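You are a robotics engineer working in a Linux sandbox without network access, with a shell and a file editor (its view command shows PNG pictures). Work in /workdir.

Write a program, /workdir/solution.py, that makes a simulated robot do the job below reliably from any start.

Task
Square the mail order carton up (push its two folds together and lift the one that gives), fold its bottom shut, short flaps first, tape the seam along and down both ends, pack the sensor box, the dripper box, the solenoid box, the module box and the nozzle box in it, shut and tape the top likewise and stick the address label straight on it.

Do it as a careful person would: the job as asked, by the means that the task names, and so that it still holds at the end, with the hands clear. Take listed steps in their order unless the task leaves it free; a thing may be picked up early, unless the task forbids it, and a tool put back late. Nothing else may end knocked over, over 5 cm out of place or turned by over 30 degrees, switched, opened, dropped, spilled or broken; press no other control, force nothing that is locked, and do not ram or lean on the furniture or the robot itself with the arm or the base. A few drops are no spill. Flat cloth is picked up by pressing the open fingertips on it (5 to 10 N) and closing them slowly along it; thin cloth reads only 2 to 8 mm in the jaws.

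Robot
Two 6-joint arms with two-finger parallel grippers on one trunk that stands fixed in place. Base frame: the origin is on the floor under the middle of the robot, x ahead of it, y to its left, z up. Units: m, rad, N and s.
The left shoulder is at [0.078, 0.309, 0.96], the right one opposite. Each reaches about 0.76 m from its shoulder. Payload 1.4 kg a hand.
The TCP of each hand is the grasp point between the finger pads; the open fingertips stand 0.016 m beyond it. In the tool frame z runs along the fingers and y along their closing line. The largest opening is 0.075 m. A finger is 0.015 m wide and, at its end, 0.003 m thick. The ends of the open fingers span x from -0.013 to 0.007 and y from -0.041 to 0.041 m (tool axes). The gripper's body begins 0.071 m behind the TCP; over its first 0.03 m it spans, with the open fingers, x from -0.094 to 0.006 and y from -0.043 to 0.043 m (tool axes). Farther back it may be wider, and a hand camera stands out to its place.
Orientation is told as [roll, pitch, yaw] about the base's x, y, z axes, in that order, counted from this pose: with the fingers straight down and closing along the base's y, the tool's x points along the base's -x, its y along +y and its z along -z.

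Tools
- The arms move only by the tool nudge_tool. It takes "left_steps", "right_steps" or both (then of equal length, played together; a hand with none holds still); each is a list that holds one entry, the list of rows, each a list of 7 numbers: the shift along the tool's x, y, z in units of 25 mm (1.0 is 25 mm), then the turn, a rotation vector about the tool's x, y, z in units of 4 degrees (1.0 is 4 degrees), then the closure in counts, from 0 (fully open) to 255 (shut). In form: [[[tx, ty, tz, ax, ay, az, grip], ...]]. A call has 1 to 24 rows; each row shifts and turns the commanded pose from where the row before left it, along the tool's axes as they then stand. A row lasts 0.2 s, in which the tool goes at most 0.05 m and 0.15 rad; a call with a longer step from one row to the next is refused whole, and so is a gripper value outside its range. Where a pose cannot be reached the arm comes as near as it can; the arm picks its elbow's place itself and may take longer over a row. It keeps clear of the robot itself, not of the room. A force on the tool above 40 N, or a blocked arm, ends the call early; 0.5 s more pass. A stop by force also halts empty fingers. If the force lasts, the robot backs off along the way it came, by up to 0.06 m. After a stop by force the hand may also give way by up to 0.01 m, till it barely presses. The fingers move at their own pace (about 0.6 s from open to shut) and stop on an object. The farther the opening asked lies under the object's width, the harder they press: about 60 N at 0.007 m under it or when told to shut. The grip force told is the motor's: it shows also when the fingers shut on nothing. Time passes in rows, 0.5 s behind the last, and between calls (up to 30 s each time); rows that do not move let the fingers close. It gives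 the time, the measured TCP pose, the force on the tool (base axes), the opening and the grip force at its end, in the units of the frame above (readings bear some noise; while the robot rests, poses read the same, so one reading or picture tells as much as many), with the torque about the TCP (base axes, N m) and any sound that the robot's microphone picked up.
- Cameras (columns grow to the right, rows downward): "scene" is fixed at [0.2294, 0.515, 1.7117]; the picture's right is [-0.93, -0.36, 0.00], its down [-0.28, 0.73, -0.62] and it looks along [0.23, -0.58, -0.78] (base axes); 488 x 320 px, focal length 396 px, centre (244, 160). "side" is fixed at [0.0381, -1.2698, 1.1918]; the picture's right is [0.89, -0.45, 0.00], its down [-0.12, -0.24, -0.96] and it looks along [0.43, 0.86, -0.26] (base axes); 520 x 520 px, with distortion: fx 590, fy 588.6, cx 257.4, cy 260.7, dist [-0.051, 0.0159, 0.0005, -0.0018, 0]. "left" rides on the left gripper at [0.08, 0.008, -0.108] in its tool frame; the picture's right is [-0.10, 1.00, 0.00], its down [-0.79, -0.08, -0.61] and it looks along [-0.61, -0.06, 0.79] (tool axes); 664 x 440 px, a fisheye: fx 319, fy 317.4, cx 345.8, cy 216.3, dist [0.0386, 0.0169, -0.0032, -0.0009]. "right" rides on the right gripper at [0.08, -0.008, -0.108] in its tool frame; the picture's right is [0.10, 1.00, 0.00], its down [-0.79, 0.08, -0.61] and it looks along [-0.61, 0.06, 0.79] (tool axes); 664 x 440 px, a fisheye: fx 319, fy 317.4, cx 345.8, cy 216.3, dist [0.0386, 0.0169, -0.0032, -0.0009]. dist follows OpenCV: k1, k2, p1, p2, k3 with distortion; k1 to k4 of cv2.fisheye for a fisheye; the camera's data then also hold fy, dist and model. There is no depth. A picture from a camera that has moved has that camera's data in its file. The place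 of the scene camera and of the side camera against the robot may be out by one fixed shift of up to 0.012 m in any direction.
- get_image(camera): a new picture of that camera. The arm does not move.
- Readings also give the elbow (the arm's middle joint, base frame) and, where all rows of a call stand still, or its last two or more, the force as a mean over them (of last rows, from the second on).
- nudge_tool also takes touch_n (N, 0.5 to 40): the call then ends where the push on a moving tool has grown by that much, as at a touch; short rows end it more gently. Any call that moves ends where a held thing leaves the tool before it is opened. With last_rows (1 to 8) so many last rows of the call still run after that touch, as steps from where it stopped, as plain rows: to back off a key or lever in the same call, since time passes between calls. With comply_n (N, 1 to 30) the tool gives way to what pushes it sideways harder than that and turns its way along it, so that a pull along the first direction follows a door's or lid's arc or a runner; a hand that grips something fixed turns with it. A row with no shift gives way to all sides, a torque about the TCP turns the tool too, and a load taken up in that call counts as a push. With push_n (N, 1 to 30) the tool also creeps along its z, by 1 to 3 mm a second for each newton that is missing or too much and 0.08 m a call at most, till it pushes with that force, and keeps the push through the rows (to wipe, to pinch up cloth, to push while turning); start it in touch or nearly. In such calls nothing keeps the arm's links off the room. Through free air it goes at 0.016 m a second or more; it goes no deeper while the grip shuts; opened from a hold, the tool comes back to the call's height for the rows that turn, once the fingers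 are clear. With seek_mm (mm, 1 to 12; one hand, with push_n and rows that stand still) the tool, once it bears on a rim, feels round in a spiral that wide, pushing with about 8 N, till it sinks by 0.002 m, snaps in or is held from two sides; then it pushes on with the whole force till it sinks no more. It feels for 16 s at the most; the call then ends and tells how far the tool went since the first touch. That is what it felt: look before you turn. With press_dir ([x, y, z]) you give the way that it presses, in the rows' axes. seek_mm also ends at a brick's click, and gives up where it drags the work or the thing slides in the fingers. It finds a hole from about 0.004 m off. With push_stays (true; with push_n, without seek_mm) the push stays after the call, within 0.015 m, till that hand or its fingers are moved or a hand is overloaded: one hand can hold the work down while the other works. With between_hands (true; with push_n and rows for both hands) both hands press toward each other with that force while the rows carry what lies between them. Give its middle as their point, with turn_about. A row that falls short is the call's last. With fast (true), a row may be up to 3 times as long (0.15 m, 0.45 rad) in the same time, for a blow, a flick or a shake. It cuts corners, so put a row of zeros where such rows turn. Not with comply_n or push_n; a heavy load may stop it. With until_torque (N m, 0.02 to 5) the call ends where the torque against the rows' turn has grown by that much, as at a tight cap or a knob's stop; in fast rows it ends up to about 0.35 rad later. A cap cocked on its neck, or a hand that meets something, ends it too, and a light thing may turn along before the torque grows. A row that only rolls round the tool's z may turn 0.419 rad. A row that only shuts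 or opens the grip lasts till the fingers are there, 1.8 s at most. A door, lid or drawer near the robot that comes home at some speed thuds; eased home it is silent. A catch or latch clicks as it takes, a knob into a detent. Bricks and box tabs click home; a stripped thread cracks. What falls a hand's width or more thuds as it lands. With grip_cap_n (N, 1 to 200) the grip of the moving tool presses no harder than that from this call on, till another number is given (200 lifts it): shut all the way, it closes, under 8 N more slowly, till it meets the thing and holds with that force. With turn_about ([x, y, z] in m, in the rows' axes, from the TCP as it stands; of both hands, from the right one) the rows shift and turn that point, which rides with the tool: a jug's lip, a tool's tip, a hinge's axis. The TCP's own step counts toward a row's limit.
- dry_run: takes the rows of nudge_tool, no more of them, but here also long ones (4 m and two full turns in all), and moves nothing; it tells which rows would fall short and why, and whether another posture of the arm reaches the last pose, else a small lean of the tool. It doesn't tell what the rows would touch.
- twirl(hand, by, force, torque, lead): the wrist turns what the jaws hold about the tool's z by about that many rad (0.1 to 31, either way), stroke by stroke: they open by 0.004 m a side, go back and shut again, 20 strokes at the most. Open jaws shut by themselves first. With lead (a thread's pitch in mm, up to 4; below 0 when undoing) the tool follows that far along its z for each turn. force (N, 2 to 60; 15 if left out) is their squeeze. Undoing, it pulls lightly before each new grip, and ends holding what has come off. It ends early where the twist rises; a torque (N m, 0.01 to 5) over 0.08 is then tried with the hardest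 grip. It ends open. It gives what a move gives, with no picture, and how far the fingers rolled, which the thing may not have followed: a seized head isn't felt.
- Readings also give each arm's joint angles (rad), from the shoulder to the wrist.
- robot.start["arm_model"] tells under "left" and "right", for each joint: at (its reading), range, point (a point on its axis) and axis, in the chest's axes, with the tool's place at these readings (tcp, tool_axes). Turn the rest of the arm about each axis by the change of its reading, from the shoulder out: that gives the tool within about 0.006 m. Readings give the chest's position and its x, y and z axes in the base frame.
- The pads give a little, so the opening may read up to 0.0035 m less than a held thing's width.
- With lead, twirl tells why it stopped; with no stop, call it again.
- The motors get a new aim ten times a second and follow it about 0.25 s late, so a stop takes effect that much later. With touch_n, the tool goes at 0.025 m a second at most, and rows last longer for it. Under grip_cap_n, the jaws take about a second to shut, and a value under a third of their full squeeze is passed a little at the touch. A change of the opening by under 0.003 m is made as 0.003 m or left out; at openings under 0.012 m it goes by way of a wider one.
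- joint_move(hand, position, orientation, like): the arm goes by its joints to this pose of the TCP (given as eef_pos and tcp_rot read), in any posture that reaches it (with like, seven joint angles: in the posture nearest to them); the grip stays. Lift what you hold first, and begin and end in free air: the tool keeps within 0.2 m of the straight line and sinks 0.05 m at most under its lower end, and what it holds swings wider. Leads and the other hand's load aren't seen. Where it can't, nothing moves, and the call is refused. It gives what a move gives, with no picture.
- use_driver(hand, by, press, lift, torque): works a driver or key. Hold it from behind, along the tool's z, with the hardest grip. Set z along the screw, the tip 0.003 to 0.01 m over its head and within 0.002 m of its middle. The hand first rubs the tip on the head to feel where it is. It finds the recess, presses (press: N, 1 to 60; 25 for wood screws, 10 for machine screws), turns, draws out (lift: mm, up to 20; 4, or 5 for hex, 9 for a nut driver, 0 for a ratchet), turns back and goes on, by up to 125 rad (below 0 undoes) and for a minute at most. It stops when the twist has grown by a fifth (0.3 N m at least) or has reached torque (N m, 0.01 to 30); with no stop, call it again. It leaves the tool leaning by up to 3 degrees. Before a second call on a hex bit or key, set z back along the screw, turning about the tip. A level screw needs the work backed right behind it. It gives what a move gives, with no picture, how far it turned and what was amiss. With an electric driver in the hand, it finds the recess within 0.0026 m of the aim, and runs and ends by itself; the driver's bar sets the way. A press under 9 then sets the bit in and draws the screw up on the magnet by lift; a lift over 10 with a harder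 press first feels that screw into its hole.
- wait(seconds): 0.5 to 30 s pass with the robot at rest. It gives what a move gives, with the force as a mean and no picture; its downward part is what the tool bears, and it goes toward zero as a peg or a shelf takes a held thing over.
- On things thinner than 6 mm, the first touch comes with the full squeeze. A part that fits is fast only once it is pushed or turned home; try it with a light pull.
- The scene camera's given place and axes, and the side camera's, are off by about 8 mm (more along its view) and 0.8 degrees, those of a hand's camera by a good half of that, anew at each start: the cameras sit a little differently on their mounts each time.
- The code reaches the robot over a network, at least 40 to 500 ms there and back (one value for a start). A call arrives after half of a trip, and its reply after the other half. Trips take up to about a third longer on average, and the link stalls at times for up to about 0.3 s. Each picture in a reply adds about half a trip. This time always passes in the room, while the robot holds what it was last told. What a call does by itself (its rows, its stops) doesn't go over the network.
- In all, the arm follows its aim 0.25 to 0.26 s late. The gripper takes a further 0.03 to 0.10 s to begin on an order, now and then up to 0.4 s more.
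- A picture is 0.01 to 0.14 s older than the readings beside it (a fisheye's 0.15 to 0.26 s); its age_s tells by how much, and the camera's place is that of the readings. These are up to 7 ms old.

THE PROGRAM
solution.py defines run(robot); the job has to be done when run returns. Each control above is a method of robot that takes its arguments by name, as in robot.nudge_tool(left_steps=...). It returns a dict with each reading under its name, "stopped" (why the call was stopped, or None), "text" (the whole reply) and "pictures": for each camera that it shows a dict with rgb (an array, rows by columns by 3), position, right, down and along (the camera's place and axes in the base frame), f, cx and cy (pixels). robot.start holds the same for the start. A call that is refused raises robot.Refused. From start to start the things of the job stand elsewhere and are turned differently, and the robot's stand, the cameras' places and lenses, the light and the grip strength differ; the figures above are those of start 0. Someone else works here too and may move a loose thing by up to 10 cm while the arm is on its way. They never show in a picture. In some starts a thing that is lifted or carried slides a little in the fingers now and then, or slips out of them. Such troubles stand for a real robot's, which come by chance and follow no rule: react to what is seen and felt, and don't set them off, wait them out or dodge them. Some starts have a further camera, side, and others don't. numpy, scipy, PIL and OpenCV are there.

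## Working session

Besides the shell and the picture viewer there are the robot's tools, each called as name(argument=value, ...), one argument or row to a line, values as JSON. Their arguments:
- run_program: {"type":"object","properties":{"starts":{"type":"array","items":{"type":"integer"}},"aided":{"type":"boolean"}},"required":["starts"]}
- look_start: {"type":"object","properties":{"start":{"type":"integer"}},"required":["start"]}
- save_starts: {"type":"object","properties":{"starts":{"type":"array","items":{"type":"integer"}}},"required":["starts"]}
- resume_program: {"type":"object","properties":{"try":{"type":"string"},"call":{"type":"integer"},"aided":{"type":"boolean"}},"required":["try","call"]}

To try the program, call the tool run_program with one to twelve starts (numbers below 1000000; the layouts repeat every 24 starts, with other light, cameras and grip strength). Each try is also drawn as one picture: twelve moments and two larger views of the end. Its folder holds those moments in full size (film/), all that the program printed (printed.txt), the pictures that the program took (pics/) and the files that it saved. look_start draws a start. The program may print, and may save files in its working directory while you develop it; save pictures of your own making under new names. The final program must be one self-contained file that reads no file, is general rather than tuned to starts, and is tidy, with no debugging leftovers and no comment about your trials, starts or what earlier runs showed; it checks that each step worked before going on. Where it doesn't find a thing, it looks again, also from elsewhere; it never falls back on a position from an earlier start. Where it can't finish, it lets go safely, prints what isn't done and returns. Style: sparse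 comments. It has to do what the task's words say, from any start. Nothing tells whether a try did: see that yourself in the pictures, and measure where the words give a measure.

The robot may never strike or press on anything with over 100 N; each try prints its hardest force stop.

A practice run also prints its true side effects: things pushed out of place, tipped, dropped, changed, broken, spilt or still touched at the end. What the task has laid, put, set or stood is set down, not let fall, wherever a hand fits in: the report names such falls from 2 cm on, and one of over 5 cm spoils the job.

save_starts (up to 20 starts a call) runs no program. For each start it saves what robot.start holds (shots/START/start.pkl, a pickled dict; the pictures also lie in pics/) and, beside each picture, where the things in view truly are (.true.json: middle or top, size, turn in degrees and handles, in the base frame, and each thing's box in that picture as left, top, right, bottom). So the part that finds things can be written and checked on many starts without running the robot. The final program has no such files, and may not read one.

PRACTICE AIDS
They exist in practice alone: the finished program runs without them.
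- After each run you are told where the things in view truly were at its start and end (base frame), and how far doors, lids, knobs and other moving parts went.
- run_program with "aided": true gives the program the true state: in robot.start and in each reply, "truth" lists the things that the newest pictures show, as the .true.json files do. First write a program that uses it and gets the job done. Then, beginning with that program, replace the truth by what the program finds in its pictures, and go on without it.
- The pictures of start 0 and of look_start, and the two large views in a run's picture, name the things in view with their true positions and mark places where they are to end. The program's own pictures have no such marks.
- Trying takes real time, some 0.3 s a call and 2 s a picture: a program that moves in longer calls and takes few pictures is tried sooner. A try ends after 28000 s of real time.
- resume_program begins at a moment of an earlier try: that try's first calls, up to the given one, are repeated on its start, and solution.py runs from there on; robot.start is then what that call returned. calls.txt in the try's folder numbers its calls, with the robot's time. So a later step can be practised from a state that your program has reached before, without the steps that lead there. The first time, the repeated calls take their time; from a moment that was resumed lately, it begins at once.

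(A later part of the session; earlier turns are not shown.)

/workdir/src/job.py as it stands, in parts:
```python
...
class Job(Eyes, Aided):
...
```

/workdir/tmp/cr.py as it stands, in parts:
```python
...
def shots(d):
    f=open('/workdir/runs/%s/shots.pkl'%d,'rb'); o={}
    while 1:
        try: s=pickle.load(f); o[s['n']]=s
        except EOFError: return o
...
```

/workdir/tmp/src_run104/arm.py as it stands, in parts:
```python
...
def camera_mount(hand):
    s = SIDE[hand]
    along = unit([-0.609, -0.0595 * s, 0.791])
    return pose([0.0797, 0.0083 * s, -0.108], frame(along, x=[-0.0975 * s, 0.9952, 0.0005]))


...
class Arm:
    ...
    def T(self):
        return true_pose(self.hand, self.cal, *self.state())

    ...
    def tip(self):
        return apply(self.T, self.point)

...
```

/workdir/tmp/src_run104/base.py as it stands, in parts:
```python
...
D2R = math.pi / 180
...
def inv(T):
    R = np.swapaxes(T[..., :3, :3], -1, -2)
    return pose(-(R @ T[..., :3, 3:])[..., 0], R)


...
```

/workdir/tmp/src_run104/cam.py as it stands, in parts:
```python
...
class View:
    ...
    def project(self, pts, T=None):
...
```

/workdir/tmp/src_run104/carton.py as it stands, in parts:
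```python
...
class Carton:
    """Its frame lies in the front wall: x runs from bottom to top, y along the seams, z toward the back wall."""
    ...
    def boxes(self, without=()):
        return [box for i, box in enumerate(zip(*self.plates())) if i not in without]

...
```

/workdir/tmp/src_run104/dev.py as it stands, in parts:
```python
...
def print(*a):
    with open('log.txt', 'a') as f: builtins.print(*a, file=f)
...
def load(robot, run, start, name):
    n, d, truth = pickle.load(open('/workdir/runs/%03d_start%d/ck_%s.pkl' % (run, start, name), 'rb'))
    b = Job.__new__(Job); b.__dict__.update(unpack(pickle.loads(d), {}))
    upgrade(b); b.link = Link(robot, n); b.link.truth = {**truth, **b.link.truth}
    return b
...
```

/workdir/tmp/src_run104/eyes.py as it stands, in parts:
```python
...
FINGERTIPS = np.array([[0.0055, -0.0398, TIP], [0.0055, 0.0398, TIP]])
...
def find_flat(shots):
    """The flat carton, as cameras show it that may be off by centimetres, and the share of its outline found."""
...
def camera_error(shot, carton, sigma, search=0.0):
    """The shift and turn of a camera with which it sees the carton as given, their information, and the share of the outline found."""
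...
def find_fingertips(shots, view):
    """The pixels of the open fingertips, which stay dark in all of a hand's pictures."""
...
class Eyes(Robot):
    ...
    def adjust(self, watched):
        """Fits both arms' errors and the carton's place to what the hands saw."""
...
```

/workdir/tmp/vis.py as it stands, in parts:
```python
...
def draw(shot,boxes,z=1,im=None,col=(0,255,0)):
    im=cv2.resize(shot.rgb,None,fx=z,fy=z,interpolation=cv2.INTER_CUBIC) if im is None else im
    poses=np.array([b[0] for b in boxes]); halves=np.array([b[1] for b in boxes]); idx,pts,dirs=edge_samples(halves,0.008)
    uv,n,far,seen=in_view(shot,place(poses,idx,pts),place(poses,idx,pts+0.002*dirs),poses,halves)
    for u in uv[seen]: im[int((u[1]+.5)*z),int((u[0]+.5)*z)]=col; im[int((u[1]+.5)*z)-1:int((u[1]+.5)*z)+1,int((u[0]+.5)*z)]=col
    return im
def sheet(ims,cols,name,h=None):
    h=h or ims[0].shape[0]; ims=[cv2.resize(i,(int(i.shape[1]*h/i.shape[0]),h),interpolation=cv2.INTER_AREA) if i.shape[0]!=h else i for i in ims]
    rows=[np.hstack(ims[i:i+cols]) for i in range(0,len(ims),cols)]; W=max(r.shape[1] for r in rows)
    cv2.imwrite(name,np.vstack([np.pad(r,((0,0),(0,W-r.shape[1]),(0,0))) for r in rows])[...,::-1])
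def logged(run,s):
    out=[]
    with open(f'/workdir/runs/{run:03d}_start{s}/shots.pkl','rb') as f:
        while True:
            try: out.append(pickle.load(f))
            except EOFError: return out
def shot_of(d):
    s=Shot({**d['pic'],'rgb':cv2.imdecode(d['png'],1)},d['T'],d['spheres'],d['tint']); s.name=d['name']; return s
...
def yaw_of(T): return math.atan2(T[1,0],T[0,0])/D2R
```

```bash
cd /workdir && sed -n 1,312p src/eyes.py
```

```text
# ---------------------------------------------------------------- looking
FINGERTIPS = np.array([[0.0055, -0.0398, TIP], [0.0055, 0.0398, TIP]])
ABOVE_FINGERS = rx(-0.27)
CALIBRATION_VIEWS = 13
# the parts of the table that are searched first, as middle and reach
AREAS = {"board": ((0.85, -0.2), (0.2, 0.3)), "feeder": ((0.66, 0.08), (0.2, 0.3)), "gun": ((0.52, -0.6), (0.22, 0.25)),
         **dict.fromkeys(BOXES, ((0.56, 0.05), (0.3, 0.45)))}
# the room that things take up which aren't plain boxes
BULK = {"gun": [(pose([0.04, 0.007, 0]), np.array([0.052, 0.052, 0.029])), (pose([-0.09, -0.017, 0]), np.array([0.064, 0.012, 0.017])),
                (pose([0.125, -0.038, 0]), np.array([0.03, 0.025, 0.027]))],
        "feeder": [(pose([0.015, 0, -0.0375]), np.array([0.072, 0.06, 0.0375]))],
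        "board": [(BOARD[0] @ pose([0, 0, -0.025]), BOARD[1] + [0.005, 0.005, 0.028]), (pose([0.17, -0.5, 0]), np.array([0.15, 0.3, 0.11]))]}


def unsmall(T):
    return np.concatenate([T[..., :3, 3], logr(T[..., :3, :3])], -1)


def find_flat(shots):
    """The flat carton, as cameras show it that may be off by centimetres, and the share of its outline found."""
    carton = Carton(pose((TABLE + CARD / 2) * EZ))
    poses, halves = carton.plates()
    axes = [*area((0.47, -0.15), (0.21, 0.3), 0.03), around(0, 0.8, 0.13)]
    T = planar(scan(shots, face_points(poses, halves, 200), ON_CARD, planar, axes)[0][0])
    x, _, share = fit(shots, lambda x: T @ planar(x) @ pose(x[3] * EZ) @ poses, halves, (0.03, 0.03, 0.1, 0.02), CARD_COLOURS, (0.03, 0.015, 0.008))
    return carton.but(T=T @ planar(x) @ carton.T), share


def camera_error(shot, carton, sigma, search=0.0):
    """The shift and turn of a camera with which it sees the carton as given, their information, and the share of the outline found."""
    poses, halves = carton.plates()
    x, T = np.zeros(6), shot.T
    if search:
        points = face_points(poses, halves, 200)
        x[3:] = scan([shot], points, ON_CARD, lambda X: T @ pose(np.zeros(3), Rot.from_rotvec(-X).as_matrix()) @ inv(T),
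                     [around(0, search, 0.05)] * 3)[0][0]
    return fit([shot], lambda x: T @ inv(T @ small(x)) @ poses, halves, sigma, CARD_COLOURS, (0.025, 0.012, 0.006, 0.003), x)


def find_fingertips(shots, view):
    """The pixels of the open fingertips, which stay dark in all of a hand's pictures."""
    light = np.percentile([shot.tone[..., 2] for shot in shots], 75, axis=0)
    tips = []
    for column, row in view.astype(int):
        window = light[row - 35:row + 35, column - 30:column + 30]
        dark = window < (np.percentile(window, 5) + np.median(window[:10])) / 2
        parts = cv2.connectedComponents(dark.astype(np.uint8))[1]
        rows, columns = np.nonzero(parts == 1 + np.argmax(np.bincount(parts.ravel(), minlength=2)[1:]))
        if not len(rows):
            raise Failed("a hand's camera doesn't show its fingers")
        tips.append([column - 30 + columns[rows <= rows.min() + 2].mean(), row - 35 + rows.min()])
    return np.array(tips)


class Eyes(Robot):
    """Keeps track of what is where on the table."""

    def __init__(self, link):
        super().__init__(link)
        self.tints, self.scene_error = {}, np.eye(4)
        self.scene = View(link.start["pictures"]["scene"]).T[:3, 3]
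        self.carton, self.calibrated, self.things, self.packed, self.doubtful = None, False, {}, set(), set()
        self.last_seen, self.unsure, self.edge, self.rims = None, False, 0.25, (-1.0, 0.6)
        self.unknown = [(pose([0.7, -0.1, TABLE]), np.array([0.45, 0.9, 0.11])), (pose([0.9, -0.1, TABLE]), np.array([0.21, 0.9, 0.36]))]

    def fixed(self, without=()):
        """Boxes that stand for all on the table but the carton."""
        boxes = [(pose([self.edge + 0.5, -0.1, TABLE - 0.03]), np.array([0.5, 1.0, 0.03]))] * ("table" not in without)
        for name, (T, half) in self.things.items():
            if name not in (*without, *self.packed, self.left.holds, self.right.holds):
                boxes += [(T @ P, size) for P, size in BULK.get(name, [(np.eye(4), half)])]
        return boxes + self.unknown

    def everything(self, without=()):
        return self.fixed(without) + (self.carton.boxes() if self.carton else [])

    def reach(self, arm, T, gap=None, hold=1):
        self.go(arm, T, self.everything(), gap, hold)

    def hides(self, arm, q, target, size):
        """How far the arm reaches into the scene camera's view of a thing of this size."""
        centres, radii = arm.body(q)
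        far = norm(target - self.scene)
        beside = (norm(np.cross(centres - target, (self.scene - target) / far)) - radii) * far / norm(centres - self.scene)
        return np.maximum(size - beside.min(-1), 0)

    def park(self, arm):
        headings = arm.side * np.arange(35, 96, 10) * D2R
        options = tip_pose(arm.base + 0.27 * rz(headings)[..., 0], aimed(headings, 0.15))
        hidden = self.hides(arm, arm.solve(options)[0], np.array([0.46, -0.14, TABLE]), 0.28)
        T = options[np.argmin(hidden + 0.03 * np.abs(headings))]
        if apart(T, arm.goal)[0] > 0.01:
            self.reach(arm, T)

    def shoot(self, *cameras):
        spheres = [np.concatenate(column) for column in zip(*(arm.body(arm.q) for arm in self.arms))]
        shots = []
        for camera in cameras:
            reply = self.link.get_image(camera=getattr(camera, "hand", camera))
            (name, pic), = reply["pictures"].items()
            T = camera.T @ camera.mount if name in SIDE else View(pic).T @ self.scene_error
            shots.append(Shot(pic, T, spheres, self.tints.get(name)))
            self.tints.setdefault(name, shots[-1].tint)
            shots[-1].name = name; record(self, shots[-1], pic, spheres, reply)  #dev
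        return shots

    def viewpoints(self, arm, target, distances, heights, rolls):
        """Tool poses at which the hand's camera has the target in the clear part of its picture."""
        heading, height, far, roll = grid(np.arange(-120, 121, 15) * D2R, np.array(heights) * D2R, distances, np.array(rolls) * D2R)
        A = aimed(arm.heading(target) + heading, math.pi / 2 - height, roll) @ rz(math.pi / 2)
        return pose(target - far[:, None] * A[..., 2], A @ ABOVE_FINGERS) @ inv(arm.mount), np.abs(roll)

    def view_from(self, arm, target, distance, other_view=False, steep=False):
        """Takes a hand to where its camera sees the target well and the arm doesn't hide it from the scene camera."""
        options, rolled = self.viewpoints(arm, target, distance * np.array([0.85, 1, 1.2, 1.45]), (35, 45, 55, 65, 75), (-40, -20, 0, 20, 40))
        q, margin = arm.solve(options)
        options, q, rolled = (part[margin > 0.08] for part in (options, q, rolled))
        if not len(options):
            return False
        eye = (options @ arm.mount)[:, :3, 3] - target
        cost = (0.25 * np.abs(q - arm.q).max(-1) + 0.4 * rolled + 2 * np.abs(np.log(norm(eye) / distance)) + (2 + 18 * steep) * np.abs(unit(eye)[:, 2] - 0.8 - 0.2 * steep)
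                + 6 * self.hides(arm, q, target, 0.45 * distance) - 0.8 * arm.side * unit(eye)[:, 1])
        if other_view:
            cost += 1.2 * unit(eye) @ self.rng.normal(size=3)
        some = np.argsort(cost)[:250]
        room = self.clearance(arm, q[some], self.everything())
        if room.max() < 0.02:
            return False
        self.reach(arm, options[some[np.argmin(cost[some] + 100 * np.maximum(0.04 - room, 0))]], hold=2)
        return True

    def view_along(self, arm, target, direction, distances, heights, what):
        """Takes a hand to where its camera looks at the target as nearly in this direction as it can."""
        options = self.viewpoints(arm, target, distances, heights, range(-90, 91, 30))[0]
        cost = 2 * unit((options @ arm.mount)[:, :3, 3] - target) @ direction
        self.reach(arm, options[self.choose(arm, options[:, None], self.everything(), cost=cost, what=what)], hold=2)

    def look(self, target, distance, arms=None, other_view=False, steep=False):
        """Pictures of a place from the free hands and from the scene camera."""
        target = np.array(target, float)
        arms = sorted((arm for arm in arms or self.arms if not arm.holds), key=lambda arm: norm(arm.tip - target))
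        return self.shoot(*[arm for arm in arms if self.view_from(arm, target, distance, other_view, steep)], "scene")

    def calibration_poses(self, arm):
        """Postures, as unlike as can be, from which a hand sees the flat carton."""
        options = self.viewpoints(arm, self.carton.middle[:3, 3], (0.3, 0.36, 0.43, 0.52), (40, 50, 60, 70, 82), range(-120, 121, 30))[0]
        q, margin = arm.solve(options)
        options, q = options[margin > 0.12], q[margin > 0.12]
        free = self.clearance(arm, q, self.everything()) > 0.035
        options, q = options[free], q[free]
        chosen = [norm(q - arm.q).argmin()]
        while len(chosen) < CALIBRATION_VIEWS:
            chosen.append(norm((q[:, None] - q[chosen]) * [2, 1, 1, 1, 1, 0.7]).min(1).argmax())
        for k in range(1, len(chosen)):
            chosen[k:] = sorted(chosen[k:], key=lambda i: np.abs(q[i] - q[chosen[k - 1]]).max())
        return options[chosen]

    def watch_flat(self, arm):
        """What a hand's camera sees of the flat carton and of its own fingers, from many postures."""
        self.park(self.other(arm))
        shots, views = [], []
        for T in self.calibration_poses(arm):
            self.reach(arm, T, 0.075, hold=2)
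            shots += self.shoot(arm)
            x, info, share = camera_error(shots[-1], self.carton, [0.03] * 3 + [0.08] * 3, 0.15)
            if share > 0.5:
                noise = np.linalg.inv(info) + np.diag([0.0004] * 3 + [0.0015] * 3) ** 2
                views.append((*arm.state(), shots[-1].T, x, np.linalg.cholesky(np.linalg.inv(noise)).T))
        if len(views) < 8:
            raise Failed("the %s hand's camera doesn't see the flat carton" % arm.hand)
        tips = find_fingertips(shots, shots[0].project(FINGERTIPS, arm.mount))
        return [np.array(column) for column in zip(*views)], shots[0], tips

    def adjust(self, watched):
        """Fits both arms' errors and the carton's place to what the hands saw."""
        M = self.carton.middle

        def misfits(x):
            back = M @ inv(planar(x[60:])) @ inv(M)
            parts = [x[60:] / [0.03, 0.03, 0.05]]
            for arm, z, ((q, tau, play, T, error, root), shot, tips) in zip(self.arms, x[:60].reshape(2, 30), watched):
                cal = CAL_MEAN + z * CAL_SIGMA
                mount = camera_mount(arm.hand) @ small(cal[6:12])
                off = (root @ (unsmall(inv(T) @ back @ true_pose(arm.hand, cal, q, tau, play) @ mount) - error)[..., None])[..., 0]
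                parts += [z, (off / (1 + (off ** 2).mean(1, keepdims=True) / 4) ** 0.25).ravel(), (shot.project(FINGERTIPS, mount) - tips).ravel()]
            return np.concatenate(parts)

        result = least_squares(misfits, np.zeros(63), max_nfev=25)
        self.last_fit = result  #dev
        for arm, z in zip(self.arms, result.x[:60].reshape(2, 30)):
            arm.cal = CAL_MEAN + z * CAL_SIGMA
            arm.goal = arm.T
        self.carton.moved(M @ planar(result.x[60:]) @ inv(M))
        return np.sqrt(np.mean(result.fun ** 2))

    def calibrate(self):
        """Learns how the arms and the cameras truly stand, with the flat carton as the mark."""
        self.carton, self.tints = None, {}
        for arm in self.arms:
            arm.cal = CAL_MEAN.copy()
            self.sync(arm)
            self.park(arm)
        first, share = find_flat(self.shoot("scene"))
        if share < 0.7:
            first, share = surest([find_flat(self.look((0.48, -0.25, TABLE), 0.45, other_view=True)), (first, share)])
        if share < 0.3:
            raise Failed("the flat carton isn't found")
        self.carton = first.but()
        watched = [self.watch_flat(arm) for arm in self.arms]
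        self.park(self.right)
        shot, = self.shoot("scene")
        if apart(find_flat([shot])[0].middle, first.middle)[0] > 0.02 or self.adjust(watched) > 2.5:
            raise Failed("the pictures of the flat carton don't agree")
        self.scene_error = small(camera_error(shot, self.carton, [0.012] * 6, 0.04)[0])
        self.calibrated = True
        self.aid_frame()  #dev

    def survey(self):
        """Finds the table's edges and all that is on it."""
        shots = []
        for spots in (((0.55, 0.1), (0.5, -0.62)), ((0.45, 0.3), (0.68, -0.22))):
            arms = [arm for arm, spot in zip(self.arms, spots) if self.view_from(arm, np.r_[spot, TABLE], 0.4)]
            shots += self.shoot(*arms, "scene")
        self.edge = find_edge(shots, grid((0,), np.linspace(-0.75, 0.3, 40), (TABLE,)).T, EX, np.arange(0.15, 0.5, 0.01))
        line = grid(np.linspace(0.4, 0.75, 20), (0,), (TABLE,)).T
        self.rims = find_edge(shots, line, EY, np.arange(-1.3, -0.8, 0.01)), -find_edge(shots, line, -EY, np.arange(-0.8, -0.25, 0.01))
        for name in AREAS:
            self.seek(name, shots)
        self.unknown = []

    def make_out(self, shots, name, centre, reach, guess):
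        T, half, share = find_thing([shot.hide(self.carton) if self.carton.shear > 0.5 else shot for shot in shots], name, centre, reach, guess)
        if name in BOXES and guess is not None and T[:3, 0] @ guess[:3, 0] < 0:
            T = T @ pose(np.zeros(3), rz(math.pi))
        return T, half, share

    def seek(self, name, shots=()):
        """Finds a thing; while the find is doubtful, looks again from elsewhere and farther afield."""
        guess = self.things[name][0] if name in self.things else None
        centre, reach = AREAS[name] if guess is None else (guess[:2, 3], 0.13)
        spot = centre
        self.doubtful.add(name)
        for attempt in range(7):
            if attempt or not shots:
                near = [arm for arm in self.arms if norm(arm.base[:2] - spot) < 0.72]
                shots = self.look([*spot, TABLE + 0.03], 0.3, near, attempt > 1)
            T, half, share = self.make_out(shots, name, centre, reach, guess)
            self.aid_thing(name, T, half, share)  #dev
            if share > 0.58 - 0.025 * attempt:
                self.things[name] = T, half
                return self.doubtful.remove(name)
            if attempt:
                centre, reach = AREAS[name]
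            spot = T[:2, 3] if share > 0.25 and attempt % 3 < 2 else centre + self.rng.uniform(-0.7, 0.7, 2) * reach
        raise Failed("the %s isn't found" % name)

    def is_gone(self, shots, name):
        """Whether bare table shows where a thing should be."""
        T, half = self.things[name]
        points = np.vstack([apply(T @ P, 0.55 * size * grid(*[(-1, 0, 1)] * 3).T) for P, size in BULK.get(name, [(np.eye(4), half)])[:2]])
        return any(np.mean(shot.kinds(shot.project(points)) == KINDS.index("table")) > 0.2 for shot in shots)

    def glance(self, arm, name):
        """Checks from close by that a thing is still where it was; gives the small move that it is off by."""
        (old, size), shots = self.things[name], self.shoot(arm, "scene")
        T, half, share = self.make_out(shots, name, old[:2, 3], 0.12, old)
        T, half, share = self.aid_thing(name, T, half, share, old)  #dev
        moved = np.any(np.array(apart(T, old)) > [0.014, 0.2]) or np.any(half != size)
        if share > 0.4 and not moved:
            self.things[name] = T, half
            return T @ inv(old)
        if share > 0.55 or self.is_gone(shots, name):
            self.doubtful.add(name)
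            raise Failed("the %s isn't where it was" % name)
        return np.eye(4)

    def shows_inside(self, name):
        """Whether a box's colour shows through the mouth of the open carton."""
        M = self.carton.middle
        mouth = apply(M, grid((HIGH_LONG,), np.linspace(-0.46, 0.46, 40) * LONG, np.linspace(-0.44, 0.44, 30) * WIDE).T)
        shots = self.look(M[:3, 3], 0.36, [self.left], steep=True)
        share = max(np.mean(shot.kinds(shot.project(mouth)) == KINDS.index(BOXES[name][0])) for shot in shots)
        print('   inside', name, share)  #dev
        return share > 0.008

    def see_carton(self, *arms):
        """Finds the carton where it is expected; failing that, looks from elsewhere and for it in other states."""
        guess, spot = self.carton, self.carton.middle[:3, 3]
        for attempt in range(4):
            shots = self.look(spot + 0.04 * EZ * guess.stands, 0.38 + 0.07 * (self.unsure or attempt > 0), arms, attempt > 0)
            carton, share = find_carton(shots, guess, 0.05, 0.28)
            if share < 0.65:
                states = [guess, self.last_seen or guess, *guess.toppled()] if (attempt or share < 0.4) and guess.shear > FLAT else [guess]
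                finds = [(carton, share), *(find_carton(shots, state, 0.17, 1.2 + 0.4 * (guess.shear > FLAT)) for state in states)]
                doubts = [0, *(0.05 * (state is not guess) + np.dot(apart(found.middle, state.middle), [0.3, 0.05]) for state, (found, _) in zip(states, finds[1:]))]
                carton, share = finds[np.argmax([find[1] - doubt for find, doubt in zip(finds, doubts)])]
            carton, share = self.aid_carton(carton, share, 'see')  #dev
            if share > 0.65 - 0.05 * attempt:
                self.carton, self.last_seen = carton, carton.but()
                return
            spot = (spot + carton.middle[:3, 3]) / 2
        raise Failed("the carton isn't found")

    def confirm(self, *arms):
        """Makes sure that the carton hasn't been moved while the hands were on their way."""
        seen, share = find_carton(self.shoot(*arms, "scene"), self.carton, 0.12, 0.42, bent=False)
        seen, share = self.aid_carton(seen, share, 'confirm')  #dev
        if share > 0.5 and np.any(np.array(apart(seen.middle, self.carton.middle)) > [0.012, 0.08]):
            self.carton = seen
            raise Failed("the carton isn't where it was")
```

```bash
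cd /workdir && cat tmp/vis.py tmp/sv.py src/dev.py; ls tmp | tr '\n' ' '
```

```text
import sys; sys.path.insert(0,'/workdir/tmp')
from col import *
PAL=np.array([(90,130,190),(128,128,128),(190,140,80),(255,120,0),(255,0,0),(0,0,255),(0,160,0),(0,220,220),(255,255,0),(160,0,200),(255,255,255),(30,30,30),(255,0,255)],np.uint8)
def start_shots(s,cams=('scene','side','left','right')):
    st=pickle.load(open(f'shots/{s}/start.pkl','rb')); arms=[Arm(h) for h in SIDE]
    for a in arms: a.read(st)
    B=[a.body(a.q) for a in arms]; sph=(np.vstack([b[0] for b in B]),np.concatenate([b[1] for b in B]))
    return {c:Shot(st['pictures'][c],View(st['pictures'][c]).T,sph) for c in cams}
def draw(shot,boxes,z=1,im=None,col=(0,255,0)):
    im=cv2.resize(shot.rgb,None,fx=z,fy=z,interpolation=cv2.INTER_CUBIC) if im is None else im
    poses=np.array([b[0] for b in boxes]); halves=np.array([b[1] for b in boxes]); idx,pts,dirs=edge_samples(halves,0.008)
    uv,n,far,seen=in_view(shot,place(poses,idx,pts),place(poses,idx,pts+0.002*dirs),poses,halves)
    for u in uv[seen]: im[int((u[1]+.5)*z),int((u[0]+.5)*z)]=col; im[int((u[1]+.5)*z)-1:int((u[1]+.5)*z)+1,int((u[0]+.5)*z)]=col
    return im
def sheet(ims,cols,name,h=None):
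    h=h or ims[0].shape[0]; ims=[cv2.resize(i,(int(i.shape[1]*h/i.shape[0]),h),interpolation=cv2.INTER_AREA) if i.shape[0]!=h else i for i in ims]
    rows=[np.hstack(ims[i:i+cols]) for i in range(0,len(ims),cols)]; W=max(r.shape[1] for r in rows)
    cv2.imwrite(name,np.vstack([np.pad(r,((0,0),(0,W-r.shape[1]),(0,0))) for r in rows])[...,::-1])
def logged(run,s):
    out=[]
    with open(f'/workdir/runs/{run:03d}_start{s}/shots.pkl','rb') as f:
        while True:
            try: out.append(pickle.load(f))
            except EOFError: return out
def shot_of(d):
    s=Shot({**d['pic'],'rgb':cv2.imdecode(d['png'],1)},d['T'],d['spheres'],d['tint']); s.name=d['name']; return s
def ck(run,s,name):
    n,d,truth=pickle.load(open(f'/workdir/runs/{run:03d}_start{s}/ck_{name}.pkl','rb')); b=Job.__new__(Job); b.__dict__.update(unpack(pickle.loads(d),{})); upgrade(b); return b
def yaw_of(T): return math.atan2(T[1,0],T[0,0])/D2R
# sv.py run start n... : pictures and their classes
import sys; sys.path.insert(0,'/workdir/tmp')
from vis import *
from builtins import print
ims=[]; run=int(sys.argv[1])
for spec in sys.argv[2:]:
    s,ns=spec.split(':'); L=logged(run,int(s)); lo,hi=(list(map(int,ns.split('-')))*2)[:2] if '-' in ns else (int(ns),)*2
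    for d in L:
        if lo<=d['n']<=hi:
            sh=shot_of(d); im=draw(sh,Carton(*d['carton']).boxes()) if d['carton'] else sh.rgb.copy(); cv2.putText(im,'%s:%d'%(s,d['n']),(4,22),0,0.8,(255,255,0),2); ims+=[im]+[PAL[sh.kind]]*('K' in os.environ)
sheet(ims,int(os.environ.get('C',3)),'tmp/o.png',int(os.environ.get('H',290)))


import pickle, os, time
np.set_printoptions(precision=3, suppress=True, linewidth=200)
import builtins
def print(*a):
    with open('log.txt', 'a') as f: builtins.print(*a, file=f)
class Link:
    def __init__(self, robot, n=0):
        self.robot, self.n, self.start, self.Refused = robot, n, robot.start, robot.Refused
        self.truth, self.fresh, self.t, self.known = {}, {}, 0, set(); self.aided = 'truth' in robot.start
        self.note(robot.start)
    def note(self, r):
        for t in r.get('truth', []) or []:
            self.truth[t['name'].replace('mail order ', '')] = self.fresh[t['name'].replace('mail order ', '')] = t
    def __getattr__(self, name):
        def call(**kw):
            r = getattr(self.robot, name)(**kw)
            self.n += 1; self.last = r; self.t = r.get('time_s', self.t)
            if name == 'get_image': self.note(r)
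            else: self.fresh = {}
            for line in r['text'].split('\n'):
                key = ''.join(ch for ch in line if ch.isalpha())[:40]
                if 'heard' in line: print('      [%d] %s' % (self.n, line))
                elif key not in self.known and not line.startswith(('left_', 'right_', 'chest', 'time_s')) and name != 'get_image': self.known.add(key); print('      [%d] TEXT %s' % (self.n, line[:250]))
            return r
        return call

def save(b, name):
    d = {k: v for k, v in b.__dict__.items() if k not in ('link', 'last_fit')}
    pickle.dump((b.link.n, pack(d), b.link.truth), open('ck_%s.pkl' % name, 'wb'))
def pack(d):
    import io
    class P(pickle.Pickler):
        def reducer_override(self, o):
            if type(o).__name__ in ('Arm', 'Carton', 'View'): return (dict, ([('_cls', type(o).__name__)] + list(o.__dict__.items()),))
            return NotImplemented
    f = io.BytesIO(); P(f).dump(d); return f.getvalue()
def unpack(o, memo):
    if isinstance(o, dict) and '_cls' in o:
        if id(o) not in memo:
            x = memo[id(o)] = object.__new__(globals()[o['_cls']]); x.__dict__.update({k: unpack(v, memo) for k, v in o.items() if k != '_cls'})
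        return memo[id(o)]
    if isinstance(o, dict): return {k: unpack(v, memo) for k, v in o.items()}
    if isinstance(o, (list, tuple)): return type(o)(unpack(v, memo) for v in o)
    return o
def upgrade(b):
    taped = b.__dict__.pop('taped', None); fresh = Job(type('L', (), {'start': pickle.load(open('/workdir/shots/0/start.pkl', 'rb'))}))
    if taped is not None and b.carton: b.carton = Carton(b.carton.T, b.carton.shear, b.carton.flaps, taped)
    for k, v in vars(fresh).items(): b.__dict__.setdefault(k, v)
    for a, f in zip(b.arms, fresh.arms):
        for k, v in vars(f).items(): a.__dict__.setdefault(k, v)
def load(robot, run, start, name):
    n, d, truth = pickle.load(open('/workdir/runs/%03d_start%d/ck_%s.pkl' % (run, start, name), 'rb'))
    b = Job.__new__(Job); b.__dict__.update(unpack(pickle.loads(d), {}))
    upgrade(b); b.link = Link(robot, n); b.link.truth = {**truth, **b.link.truth}
    return b
def guarded(b):
    import traceback
    try: b.work()
    except Exception: print(traceback.format_exc())
    print('END t %.0f cpu %.0f taped %d packed %d gun %d label %d' % (b.link.t, time.process_time(), b.taped, len(b.packed), b.gun_home, b.labelled))
def pics(b,tag,cams=('side',)):
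    for c in cams:
        r=b.link.get_image(camera=c); cv2.imwrite('%s_%s.png'%(tag,c),r['pictures'][c]['rgb'][...,::-1])
def errs(b):
    for a in b.arms:
        if a.hand[0] in getattr(b, 'shown', 'lr'): print('     ', a.hand[0], 'err mm', ((a.T - a.goal)[:3, 3] * 1e3).round(0), 'deg', (logr(a.T[:3, :3] @ a.goal[:3, :3].T) / D2R).round(0), 'F', a.force, 'gap', a.gap)
def felt(a):
    pts, axes, T = chain(a.hand, a.q)
    J = np.cross(axes, apply(T, a.point) - pts)
    tau = STIFF * (a.q_cmd - a.leads[a.way, np.arange(6)] - a.q) - (weight_torques(a.hand, a.q, a.load) - weight_torques(a.hand, a.q)) * -1
    w = np.array([1, .5, .6, 3, 4, 4.])
    return np.linalg.lstsq(J * w[:, None], tau * w, rcond=None)[0]
def peek(b,arm,target,eye_dir,dist,tag):
    """points the hand's camera at a target from a direction"""
    d=unit(eye_dir); roll,j1,j2=grid(np.arange(-180,180,15)*D2R,(-0.3,0,0.3),(-0.5,-0.25,0))
    up=np.array([-d[1],d[0],0.]); C=pose(np.array(target)+d*dist,frame(-d,x=up)@rz(roll)@ry(j1)@rx(j2))
    T=C@inv(arm.mount); k=b.choose(arm,T[:,None],b.everything(),cost=abs(j1)+abs(j2))
    b.reach(arm,T[k]); r=b.link.get_image(camera=arm.hand); cv2.imwrite(tag+'.png',r['pictures'][arm.hand]['rgb'][...,::-1])

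def record(b,shot,pic,spheres,reply):
    p={k:v for k,v in pic.items() if k!='rgb'}; c=b.carton
    d=dict(n=b.link.n,t=b.link.t,name=shot.name,pic=p,png=cv2.imencode('.png',pic['rgb'])[1],T=shot.T,spheres=spheres,tint=shot.tint,truth=reply.get('truth'),
           tag=getattr(b,'tag',''),carton=c and (c.T,c.shear,c.flaps.copy()),states={a.hand:a.state() for a in b.arms},goals={a.hand:a.goal for a in b.arms},tools={a.hand:a.T for a in b.arms},things=dict(b.things),holds=[a.holds for a in b.arms],grasp=getattr(b,'grasp',None),gaps=[a.gap for a in b.arms])
    with open('shots.pkl','ab') as f: pickle.dump(d,f)

def aim_of(arm, reply):
    pts, axes, T = chain(arm.hand, arm.q)
    tau = (np.cross(axes, T[:3, 3] - pts) * reply[arm.hand + '_contact_force']).sum(-1) + axes @ reply[arm.hand + '_moment']
    return arm.q - tau / STIFF
def resume(robot, options):
    """loads the checkpoint whose joint readings fit"""
    def off(o):
        b = load(robot, *o); return sum(norm(a.q - joints_of(a.hand, robot.start[a.hand + '_joint angles'])) for a in b.arms)
    return load(robot, *min(options, key=off))
a.png a.py a.txt a1.py a2.py a3.py all0.png all1.png allside.png b.txt b2.pkl b2.py b3.py bench.py body.py bx.py c.txt cal0left.pkl cal0right.pkl cal3left.pkl cal3right.pkl chain.py ck_bent.pkl ck_end.pkl ck_gun.pkl ck_half.pkl ck_held.pkl ck_long.pkl ck_lying.pkl ck_mid.pkl ck_pre.pkl ck_short.pkl ck_slid.pkl ck_sq.pkl ck_taped.pkl ck_up.pkl ck_upright.pkl cl.py col.py cp.py cr.py e1.py e13a.py e13b.py e14a.py e14b.py e14c.py e14d.py e14e.py e14f.py e15a.py e16a.py e170.py e171.py e172.py e173.py e174.py e175.py e176.py e177.py e18a.py e18b.py e18c.py e18d.py e18e.py e18f.py e18g.py e19a.py e19b.py e19c.py e19d.py e19e.py e2.py e3.py ed1.py f0.txt f1.py f1.txt f2.py f2.txt f3.py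 f4.py f5.py f6.py f7.py f8.py fa.txt fake.py fb.txt fing.py fit0.pkl fit1.py fit2.py fit3.pkl fit3.py fk0 fk1 fk10 fk11 fk12 fk13 fk14 fk15 fk16 fk17 fk18 fk19 fk2 fk20 fk21 fk22 fk23 fk3 fk4 fk5 fk6 fk7 fk8 fk9 fl.py fleft.png fmap.py fright.png g.py g1.py g2.py g3.py g4.py g5.py gf.py gleft.png gright.png jac.py k.py kc.py kg.py l.txt lab.py lay.py lb.py ld.py lf.py lib.py log.txt lp.py m.png m1.png m1.txt m2.png m2.txt map16.py map17.py map18.py map19.py map20.py o.png o.py o1 o2 onend.py ortho.py ortho0.png ortho1.png ortho2.py p1.py pert.py pk.py pl.py q1.py q2.py q3.py q4.py q5.py q6.py q7.py q8.py q9.py r0_left.png r0_right.png r0_scene.png r0_side.png r10_left.png r10_right.png r10_scene.png r10_side.png r11_left.png r11_right.png r11_scene.png r11_side.png r12_left.png r12_right.png r12_scene.png r12_side.png r13_left.png r13_right.png r13_scene.png r13_side.png r14_left.png r14_right.png r14_scene.png r14_side.png r15_left.png r15_right.png r15_scene.png r15_side.png r16_left.png r16_right.png r16_scene.png r16_side.png r17_left.png r17_right.png r17_scene.png r17_side.png r18_left.png r18_right.png r18_scene.png r18_side.png r19_left.png r19_right.png r19_scene.png r19_side.png r1_left.png r1_right.png r1_scene.png r1_side.png r20_left.png r20_right.png r20_scene.png r20_side.png r21_left.png r21_right.png r21_scene.png r21_side.png r22_left.png r22_right.png r22_scene.png r22_side.png r23_left.png r23_right.png r23_scene.png r23_side.png r2_left.png r2_right.png r2_scene.png r2_side.png r3_left.png r3_right.png r3_scene.png r3_side.png r4_left.png r4_right.png r4_scene.png r4_side.png r5_left.png r5_right.png r5_scene.png r5_side.png r6_left.png r6_right.png r6_scene.png r6_side.png r7_left.png r7_right.png r7_scene.png r7_side.png r8_left.png r8_right.png r8_scene.png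 r8_side.png r9_left.png r9_right.png r9_scene.png r9_side.png replay.py rl.py rolls.txt rp s0_left.png s0_right.png s0_scene.png s0_side.png smap.py sq.py sq2.py src_ctx10 src_ctx11 src_ctx12 src_ctx14 src_ctx16 src_ctx17 src_ctx18 src_ctx19 src_ctx20 src_old src_run104 su.py sv.py t.py t2.py tape.py tc.py tilt.py tips.py top.py top2.py tp.py v1.py vis.py why.py 
```

```bash
cd /workdir && cat > tmp/c1.py <<'E'
import sys; sys.path.insert(0,'/workdir/tmp')
from vis import *
from builtins import print
L=logged(107,138)
ims=[]
for d in L:
    if d['n']>125: break
    sh=shot_of(d)
    if d['name']=='scene':
        c,share=find_flat([sh]); print(d['n'],'scene',c.T[:2,3].round(3),round(yaw_of(c.T),1),round(share,2))
        ims.append(draw(sh,c.boxes()))
    elif d['carton']:
        c=Carton(*d['carton']); x,info,share=camera_error(sh,c,[0.03]*3+[0.08]*3,0.15); print(d['n'],d['name'],(x[:3]*1e3).round(),(x[3:]/D2R).round(1),round(share,2))
sheet(ims,2,'tmp/o.png')
E
python3 tmp/c1.py
```

```text
5 scene [ 0.458 -0.154] 12.9 0.94
7 left [-19.   1.   1.] [ 1.8  1.5 -4.1] 0.92
9 left [-10.  -1.  -2.] [ 2.1  3.  -4. ] 0.91
11 left [-8. -4. -2.] [ 1.1  4.2 -2.7] 0.92
13 left [-5. -4.  2.] [ 1.3  4.  -2. ] 0.89
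15 left [-8. -7. -3.] [ 1.6  3.5 -1. ] 0.93
17 left [-12.   1.   2.] [ 2.   3.9 -3.5] 0.94
19 left [-4. -9.  1.] [ 1.3  3.7 -1.2] 0.95
22 left [-14.   9.   5.] [ 1.3 -0.8 -3.4] 0.9
24 left [-15.  -1.  10.] [-1.1  0.5 -4.9] 0.93
26 left [-4.  4. 15.] [-2.9  0.7 -2.6] 0.81
28 left [-10.   4.  16.] [-3.1  1.9 -3.3] 0.89
30 left [-11.   1.  15.] [-3.   2.3 -3.8] 0.91
32 left [-1.  4. 19.] [-3.2  0.4 -2.7] 0.93
36 right [-17. -19. -17.] [-2.5  1.4 -1.6] 0.92
38 right [  7.  -9. -19.] [-1.2 -1.  -1.4] 0.94
40 right [  9.   7. -16.] [ 0.7 -0.6 -3.4] 0.62
42 right [10.  4.  2.] [-0.6 -0.6 -0.5] 0.84
44 right [ 14. -26.  -4.] [-1.6 -0.5 -1.3] 0.94
46 right [  7. -22. -15.] [-1.6  0.5  0.4] 0.95
48 right [-15.   9. -13.] [-0.6  1.4 -0.1] 0.67
50 right [-13.   6. -18.] [-0.5  3.3 -0.7] 0.93
52 right [-16.  13. -11.] [-0.4  3.9 -1.1] 0.96
54 right [-14.  28.   6.] [ 1.8  3.6 -2.4] 0.59
56 right [-10.  12.  -1.] [ 0.4  3.1 -0.6] 0.94
58 right [-19.  -5.  -1.] [0.3 2.1 0.1] 0.9
60 right [-17.  -6. -17.] [0.2 2.2 1.2] 0.92
62 scene [ 0.458 -0.154] 12.9 0.94
65 scene [ 0.458 -0.154] 12.9 0.94
67 left [-19.   0.   0.] [ 2.   1.5 -4. ] 0.92
69 left [-10.  -1.  -2.] [ 2.  3. -4.] 0.91
71 left [-8. -4. -2.] [ 1.2  4.1 -2.7] 0.92
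73 left [-6. -4.  1.] [ 1.4  4.  -2. ] 0.9
75 left [-8. -7. -3.] [ 1.7  3.4 -1.1] 0.93
77 left [-13.   1.   1.] [ 2.   4.  -3.5] 0.94
79 left [-4. -9.  1.] [ 1.3  3.6 -1.3] 0.95
82 left [-14.   8.   5.] [ 1.2 -0.7 -3.4] 0.88
84 left [-15.  -1.   9.] [-1.1  0.5 -4.9] 0.93
86 left [-5.  5. 15.] [-3.1  0.7 -2.6] 0.8
88 left [-10.   4.  15.] [-2.9  2.  -3.2] 0.9
90 left [-12.   1.  15.] [-3.   2.3 -4. ] 0.92
92 left [-3.  5. 18.] [-3.2  0.7 -2.6] 0.93
96 right [-18. -19. -17.] [-2.5  1.5 -1.6] 0.9
98 right [  7.  -9. -20.] [-1.1 -0.9 -1.3] 0.93
100 right [  4.  -6. -25.] [ 0.3 -0.6 -3.4] 0.93
102 right [10.  4.  2.] [-0.6 -0.6 -0.6] 0.85
104 right [ 15. -26.  -5.] [-1.6 -0.4 -1.3] 0.94
106 right [  7. -22. -14.] [-1.6  0.3  0.5] 0.93
108 right [-12.   3. -17.] [-0.7  1.5 -0.1] 0.68
110 right [-13.   6. -17.] [-0.5  3.4 -0.6] 0.93
112 right [-15.  13. -11.] [-0.3  3.7 -1.1] 0.96
114 right [  5.  17. -17.] [ 1.2  3.5 -2. ] 0.94
116 right [-9. 12.  0.] [ 0.4  2.9 -0.6] 0.93
118 right [-19.  -5.  -1.] [0.3 2.2 0.1] 0.89
120 right [-17.  -6. -17.] [0.2 2.1 1.3] 0.92
122 scene [ 0.458 -0.154] 12.9 0.94
125 left [ -7.   8. -15.] [0.1 1.5 0.5] 0.86
```

View /workdir/tmp/o.png

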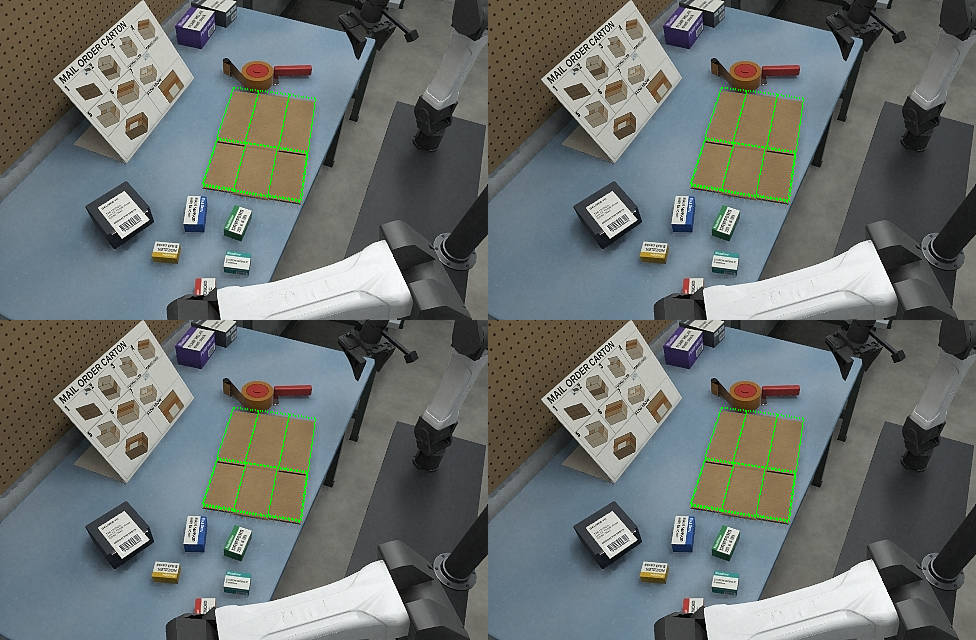

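```bash
cd /workdir && cat > tmp/c2.py <<'E'
import sys; sys.path.insert(0,'/workdir/tmp')
from vis import *
from builtins import print
def redo(run,s,lo=0,hi=66,verbose=True):
    L=[d for d in logged(run,s) if lo<=d['n']<=hi]
    b=Job(type('L', (), {'start': pickle.load(open('/workdir/shots/0/start.pkl', 'rb'))}))
    watched=[];ims=[]
    for arm in b.arms:
        D=[d for d in L if d['name']==arm.hand and d['carton']][:13]
        b.carton=Carton(*D[0]['carton']); shots=[shot_of(d) for d in D]; views=[]
        for d,sh in zip(D,shots):
            x,info,share=camera_error(sh,b.carton,[0.03]*3+[0.08]*3,0.15)
            if share>0.5:
                noise = np.linalg.inv(info) + np.diag([0.0004] * 3 + [0.0015] * 3) ** 2
                views.append((*d['states'][arm.hand], sh.T, x, np.linalg.cholesky(np.linalg.inv(noise)).T))
        nominal=shots[0].project(FINGERTIPS, arm.mount)
        tips=find_fingertips(shots,nominal)
        watched.append(([np.array(c) for c in zip(*views)],shots[0],tips))
        light=np.percentile([shot.tone[..., 2] for shot in shots], 75, axis=0)
        im=np.dstack([np.clip((light-light.min())/(light.max()-light.min())*400,0,255).astype(np.uint8)]*3)
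        for t in tips: cv2.circle(im,(int(t[0]),int(t[1])),2,(255,0,0),-1)
        for t in nominal: cv2.circle(im,(int(t[0]),int(t[1])),2,(0,255,0),-1)
        ims.append(im[120:330,180:520])
    rms=b.adjust(watched); r=b.last_fit; f=r.fun[3:]
    out=[]
    for arm,w in zip(b.arms,watched):
        n=len(w[0][0]); z,off,tip,f=f[:30],f[30:30+6*n].reshape(n,6),f[30+6*n:34+6*n],f[34+6*n:]
        out.append((np.abs(z).max(),np.sqrt((off**2).mean(1)),tip))
        if verbose: print(' ',arm.hand,'z',z.round(1),'\n   views',np.sqrt((off**2).mean(1)).round(1),'tips',tip.round(1),w[2].ravel().round())
    print(run,s,'rms %.2f'%rms,'carton',b.carton.T[:2,3].round(3),[('%.1f'%o[0],'%.1f'%np.median(o[1]),'%.1f'%np.abs(o[2]).max()) for o in out])
    return b,ims,watched
if __name__=='__main__':
    ims=redo(107,138)[1]+redo(107,138,64,122)[1]+redo(107,139)[1]
    sheet(ims,2,'tmp/o.png')
E
python3 tmp/c2.py
```

```text
  left z [ 0.6  1.1 -0.2  0.3  1.3 -0.9 -0.6  0.4  1.  -1.5  0.4  0.   0.   0.4 -0.1 -0.4  0.7  0.   0.6 -0.   0.6  1.1  0.  -0.1 -0.5  0.   0.7  0.3 -0.7  0.2] 
   views [0.4 0.9 0.9 1.3 0.4 1.  1.5 0.7 1.5 0.5 0.9 0.6 1.5] tips [ 0.2 -0.5 -1.1  0.1] [261. 182. 437. 167.]
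  right z [ -0.8  -2.7   2.4  -0.9  -0.3  -0.9  -0.1   4.5 -10.6   0.6  -1.3   6.1   0.    7.7  -1.3  -3.7   0.3  -0.   -0.3  -0.   -2.1   1.5   0.1   0.1   0.5  -0.1  -3.6  -1.4  -0.2  -0.2] 
   views [2.5 1.1 1.1 3.8 3.4 2.7 2.2 3.2 1.5 3.2 2.9 1.8 1.3] tips [-12.3  -8.3   9.   15.6] [290. 168. 409. 152.]
107 138 rms 2.50 carton [ 0.458 -0.149] [('1.5', '0.9', '1.1'), ('10.6', '2.5', '15.6')]
  left z [ 0.7  1.  -0.3  0.4  1.3 -0.9 -0.6  0.4  0.9 -1.3  0.3  0.1 -0.   0.2  0.3 -0.7  0.7 -0.   1.5  0.3  0.1  1.1 -0.5 -0.2 -0.2  0.1  0.5  0.5 -0.5  0.2] 
   views [0.4 0.6 0.9 0.9 0.4 0.7 1.3 0.7 1.2 0.6 0.7 0.7 1.5] tips [ 0.5 -0.3 -1.1  0.1] [260. 182. 437. 167.]
  right z [-0.7 -3.2  1.5 -0.6 -0.3 -0.3  1.9  7.3 -5.7  5.1 -0.4  0.2 -0.   7.2  0.6 -0.4 -0.9  0.   1.3 -1.8 -2.1  0.7 -0.2 -0.7  0.1 -0.2 -3.7 -2.1 -1.  -0.2] 
   views [3.6 2.3 2.5 3.6 3.3 2.9 2.  2.7 1.8 2.6 3.5 2.8 2.9] tips [-1.3  7.   5.   4.7] [262. 137. 408. 152.]
107 138 rms 2.12 carton [ 0.461 -0.148] [('1.5', '0.7', '1.1'), ('7.3', '2.8', '7.0')]
  left z [-0.6  0.3 -0.5 -0.3  0.1 -0.8 -1.4  0.3 -1.  -1.   1.6  1.2 -0.   0.8 -0.4 -0.2  0.5  0.   1.1 -0.4  1.  -0.5 -0.  -0.5 -0.5  0.1  0.5  0.2  0.  -0.2] 
   views [0.5 1.  0.6 0.4 0.5 1.1 0.5 0.7 0.4 0.7 0.5 0.5 0.5] tips [-0.3 -0.2  0.  -0.8] [267. 185. 435. 171.]
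  right z [ 0.4  0.6  0.4  0.3  1.3  1.1 -0.5 -0.9 -0.1  2.3  1.2  1.8 -0.   0.3  0.3  0.3 -0.1 -0.   0.5 -0.2  0.3 -0.6  0.4  0.1  0.3 -0.   0.5  1.8 -1.2  0.1] 
   views [0.9 0.6 0.5 0.4 0.6 0.6 0.9 0.5 0.4 0.6 0.6 0.4 0.4] tips [ 0.4 -0.3 -0.1  0.5] [262. 183. 434. 195.]
107 139 rms 0.65 carton [ 0.409 -0.222] [('1.6', '0.5', '0.8'), ('2.3', '0.6', '0.5')]
```

View /workdir/tmp/o.png

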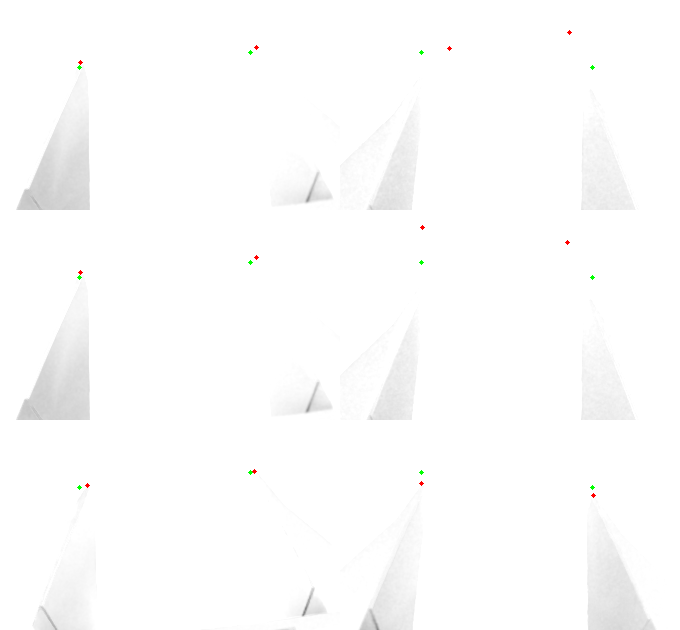

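```bash
cd /workdir && grep -n "tone" src/see.py | head -5; grep -n "CAL_SIGMA\|CAL_MEAN" -A1 src/arm.py src/kin.py src/cam.py | head -20; cat > tmp/c3.py <<'E'
# gather calibration stacks of all runs
import sys,glob,re; sys.path.insert(0,'/workdir/tmp')
from vis import *
from builtins import print
out={}
for p in sorted(glob.glob('/workdir/runs/*/shots.pkl')):
    run,s=map(int,re.findall(r'(\d+)_start(\d+)',p)[0])
    if s in [k[1] for k in out]: continue
    L=[]
    with open(p,'rb') as f:
        while True:
            try: d=pickle.load(f)
            except Exception: break
            if d['n']>75: break
            L.append(d)
    for h in ('left','right'):
        D=[d for d in L if d['name']==h and d.get('carton')][:13]
        if len(D)<13: continue
        out[run,s,h]=(np.array([shot_of(d).tone[100:300,190:510] for d in D]).astype(np.float16), np.array([shot_of(d).rgb[100:300,190:510] for d in D[:1]]), shot_of(D[0]).project(FINGERTIPS,camera_mount(h)))
pickle.dump(out,open('/workdir/tmp/stacks.pkl','wb')); print(len(out))
E
python3 tmp/c3.py; cat > tmp/c4.py <<'E'
import sys; sys.path.insert(0,'/workdir/tmp')
from vis import *
from builtins import print
S=pickle.load(open('/workdir/tmp/stacks.pkl','rb')); ims=[]
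for k in [(107,138,'left'),(107,138,'right'),(107,139,'right')]:
    t,rgb,nom=S[k]; light=np.percentile(t[...,2].astype(float),75,axis=0)
    im=np.dstack([((light-light.min())/np.ptp(light)*255).astype(np.uint8)]*3)
    for p in nom: cv2.circle(im,(int(p[0]-190),int(p[1]-100)),2,(0,255,0),-1)
    sd=t[...,:2].astype(float).std(0).sum(-1)
    ims+=[rgb[0],im,np.dstack([(sd/sd.max()*255).astype(np.uint8)]*3)]
sheet(ims,3,'tmp/o.png')
E
python3 tmp/c4.py
```

```text
23:def table_colour(tone):
25:    cells = tone[::3, ::3].reshape(-1, 3)
38:        tone = logs @ np.array([[1, 0, 1 / 3], [-1, -1, 1 / 3], [0, 1, 1 / 3]], np.float32)
40:        table = self.sample(tone, uv[np.all((uv > 0) & (uv < self.size - 1), 1)])[0]
41:        self.tint = table_colour(tone) if tint is None else tint
src/arm.py:8:CAL_MEAN = np.r_[np.zeros(12), 0, 0.0004, 0.0004, 0.008, 0.012, 0, -0.003, -0.001, -0.0006, -0.0013, -0.0017, -0.0015,
src/arm.py-9-                 0, 0, -0.003, -0.002, -0.015, 0]
src/arm.py:10:CAL_SIGMA = np.r_[0.008, 0.02, 0.025, 0.05, 0.035, 0.06, [0.003] * 3, [0.005] * 3, 1e-4, 0.0008, 0.001, 0.002, 0.003,
src/arm.py-11-                  1e-4, [0.0007] * 6, [0.012] * 2, 0.005, 0.004, 0.008, 0.002]
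--
src/arm.py:57:        self.cal = CAL_MEAN.copy()
src/arm.py-58-        self.grip, self.gap = 0.0, 0.075
176
```

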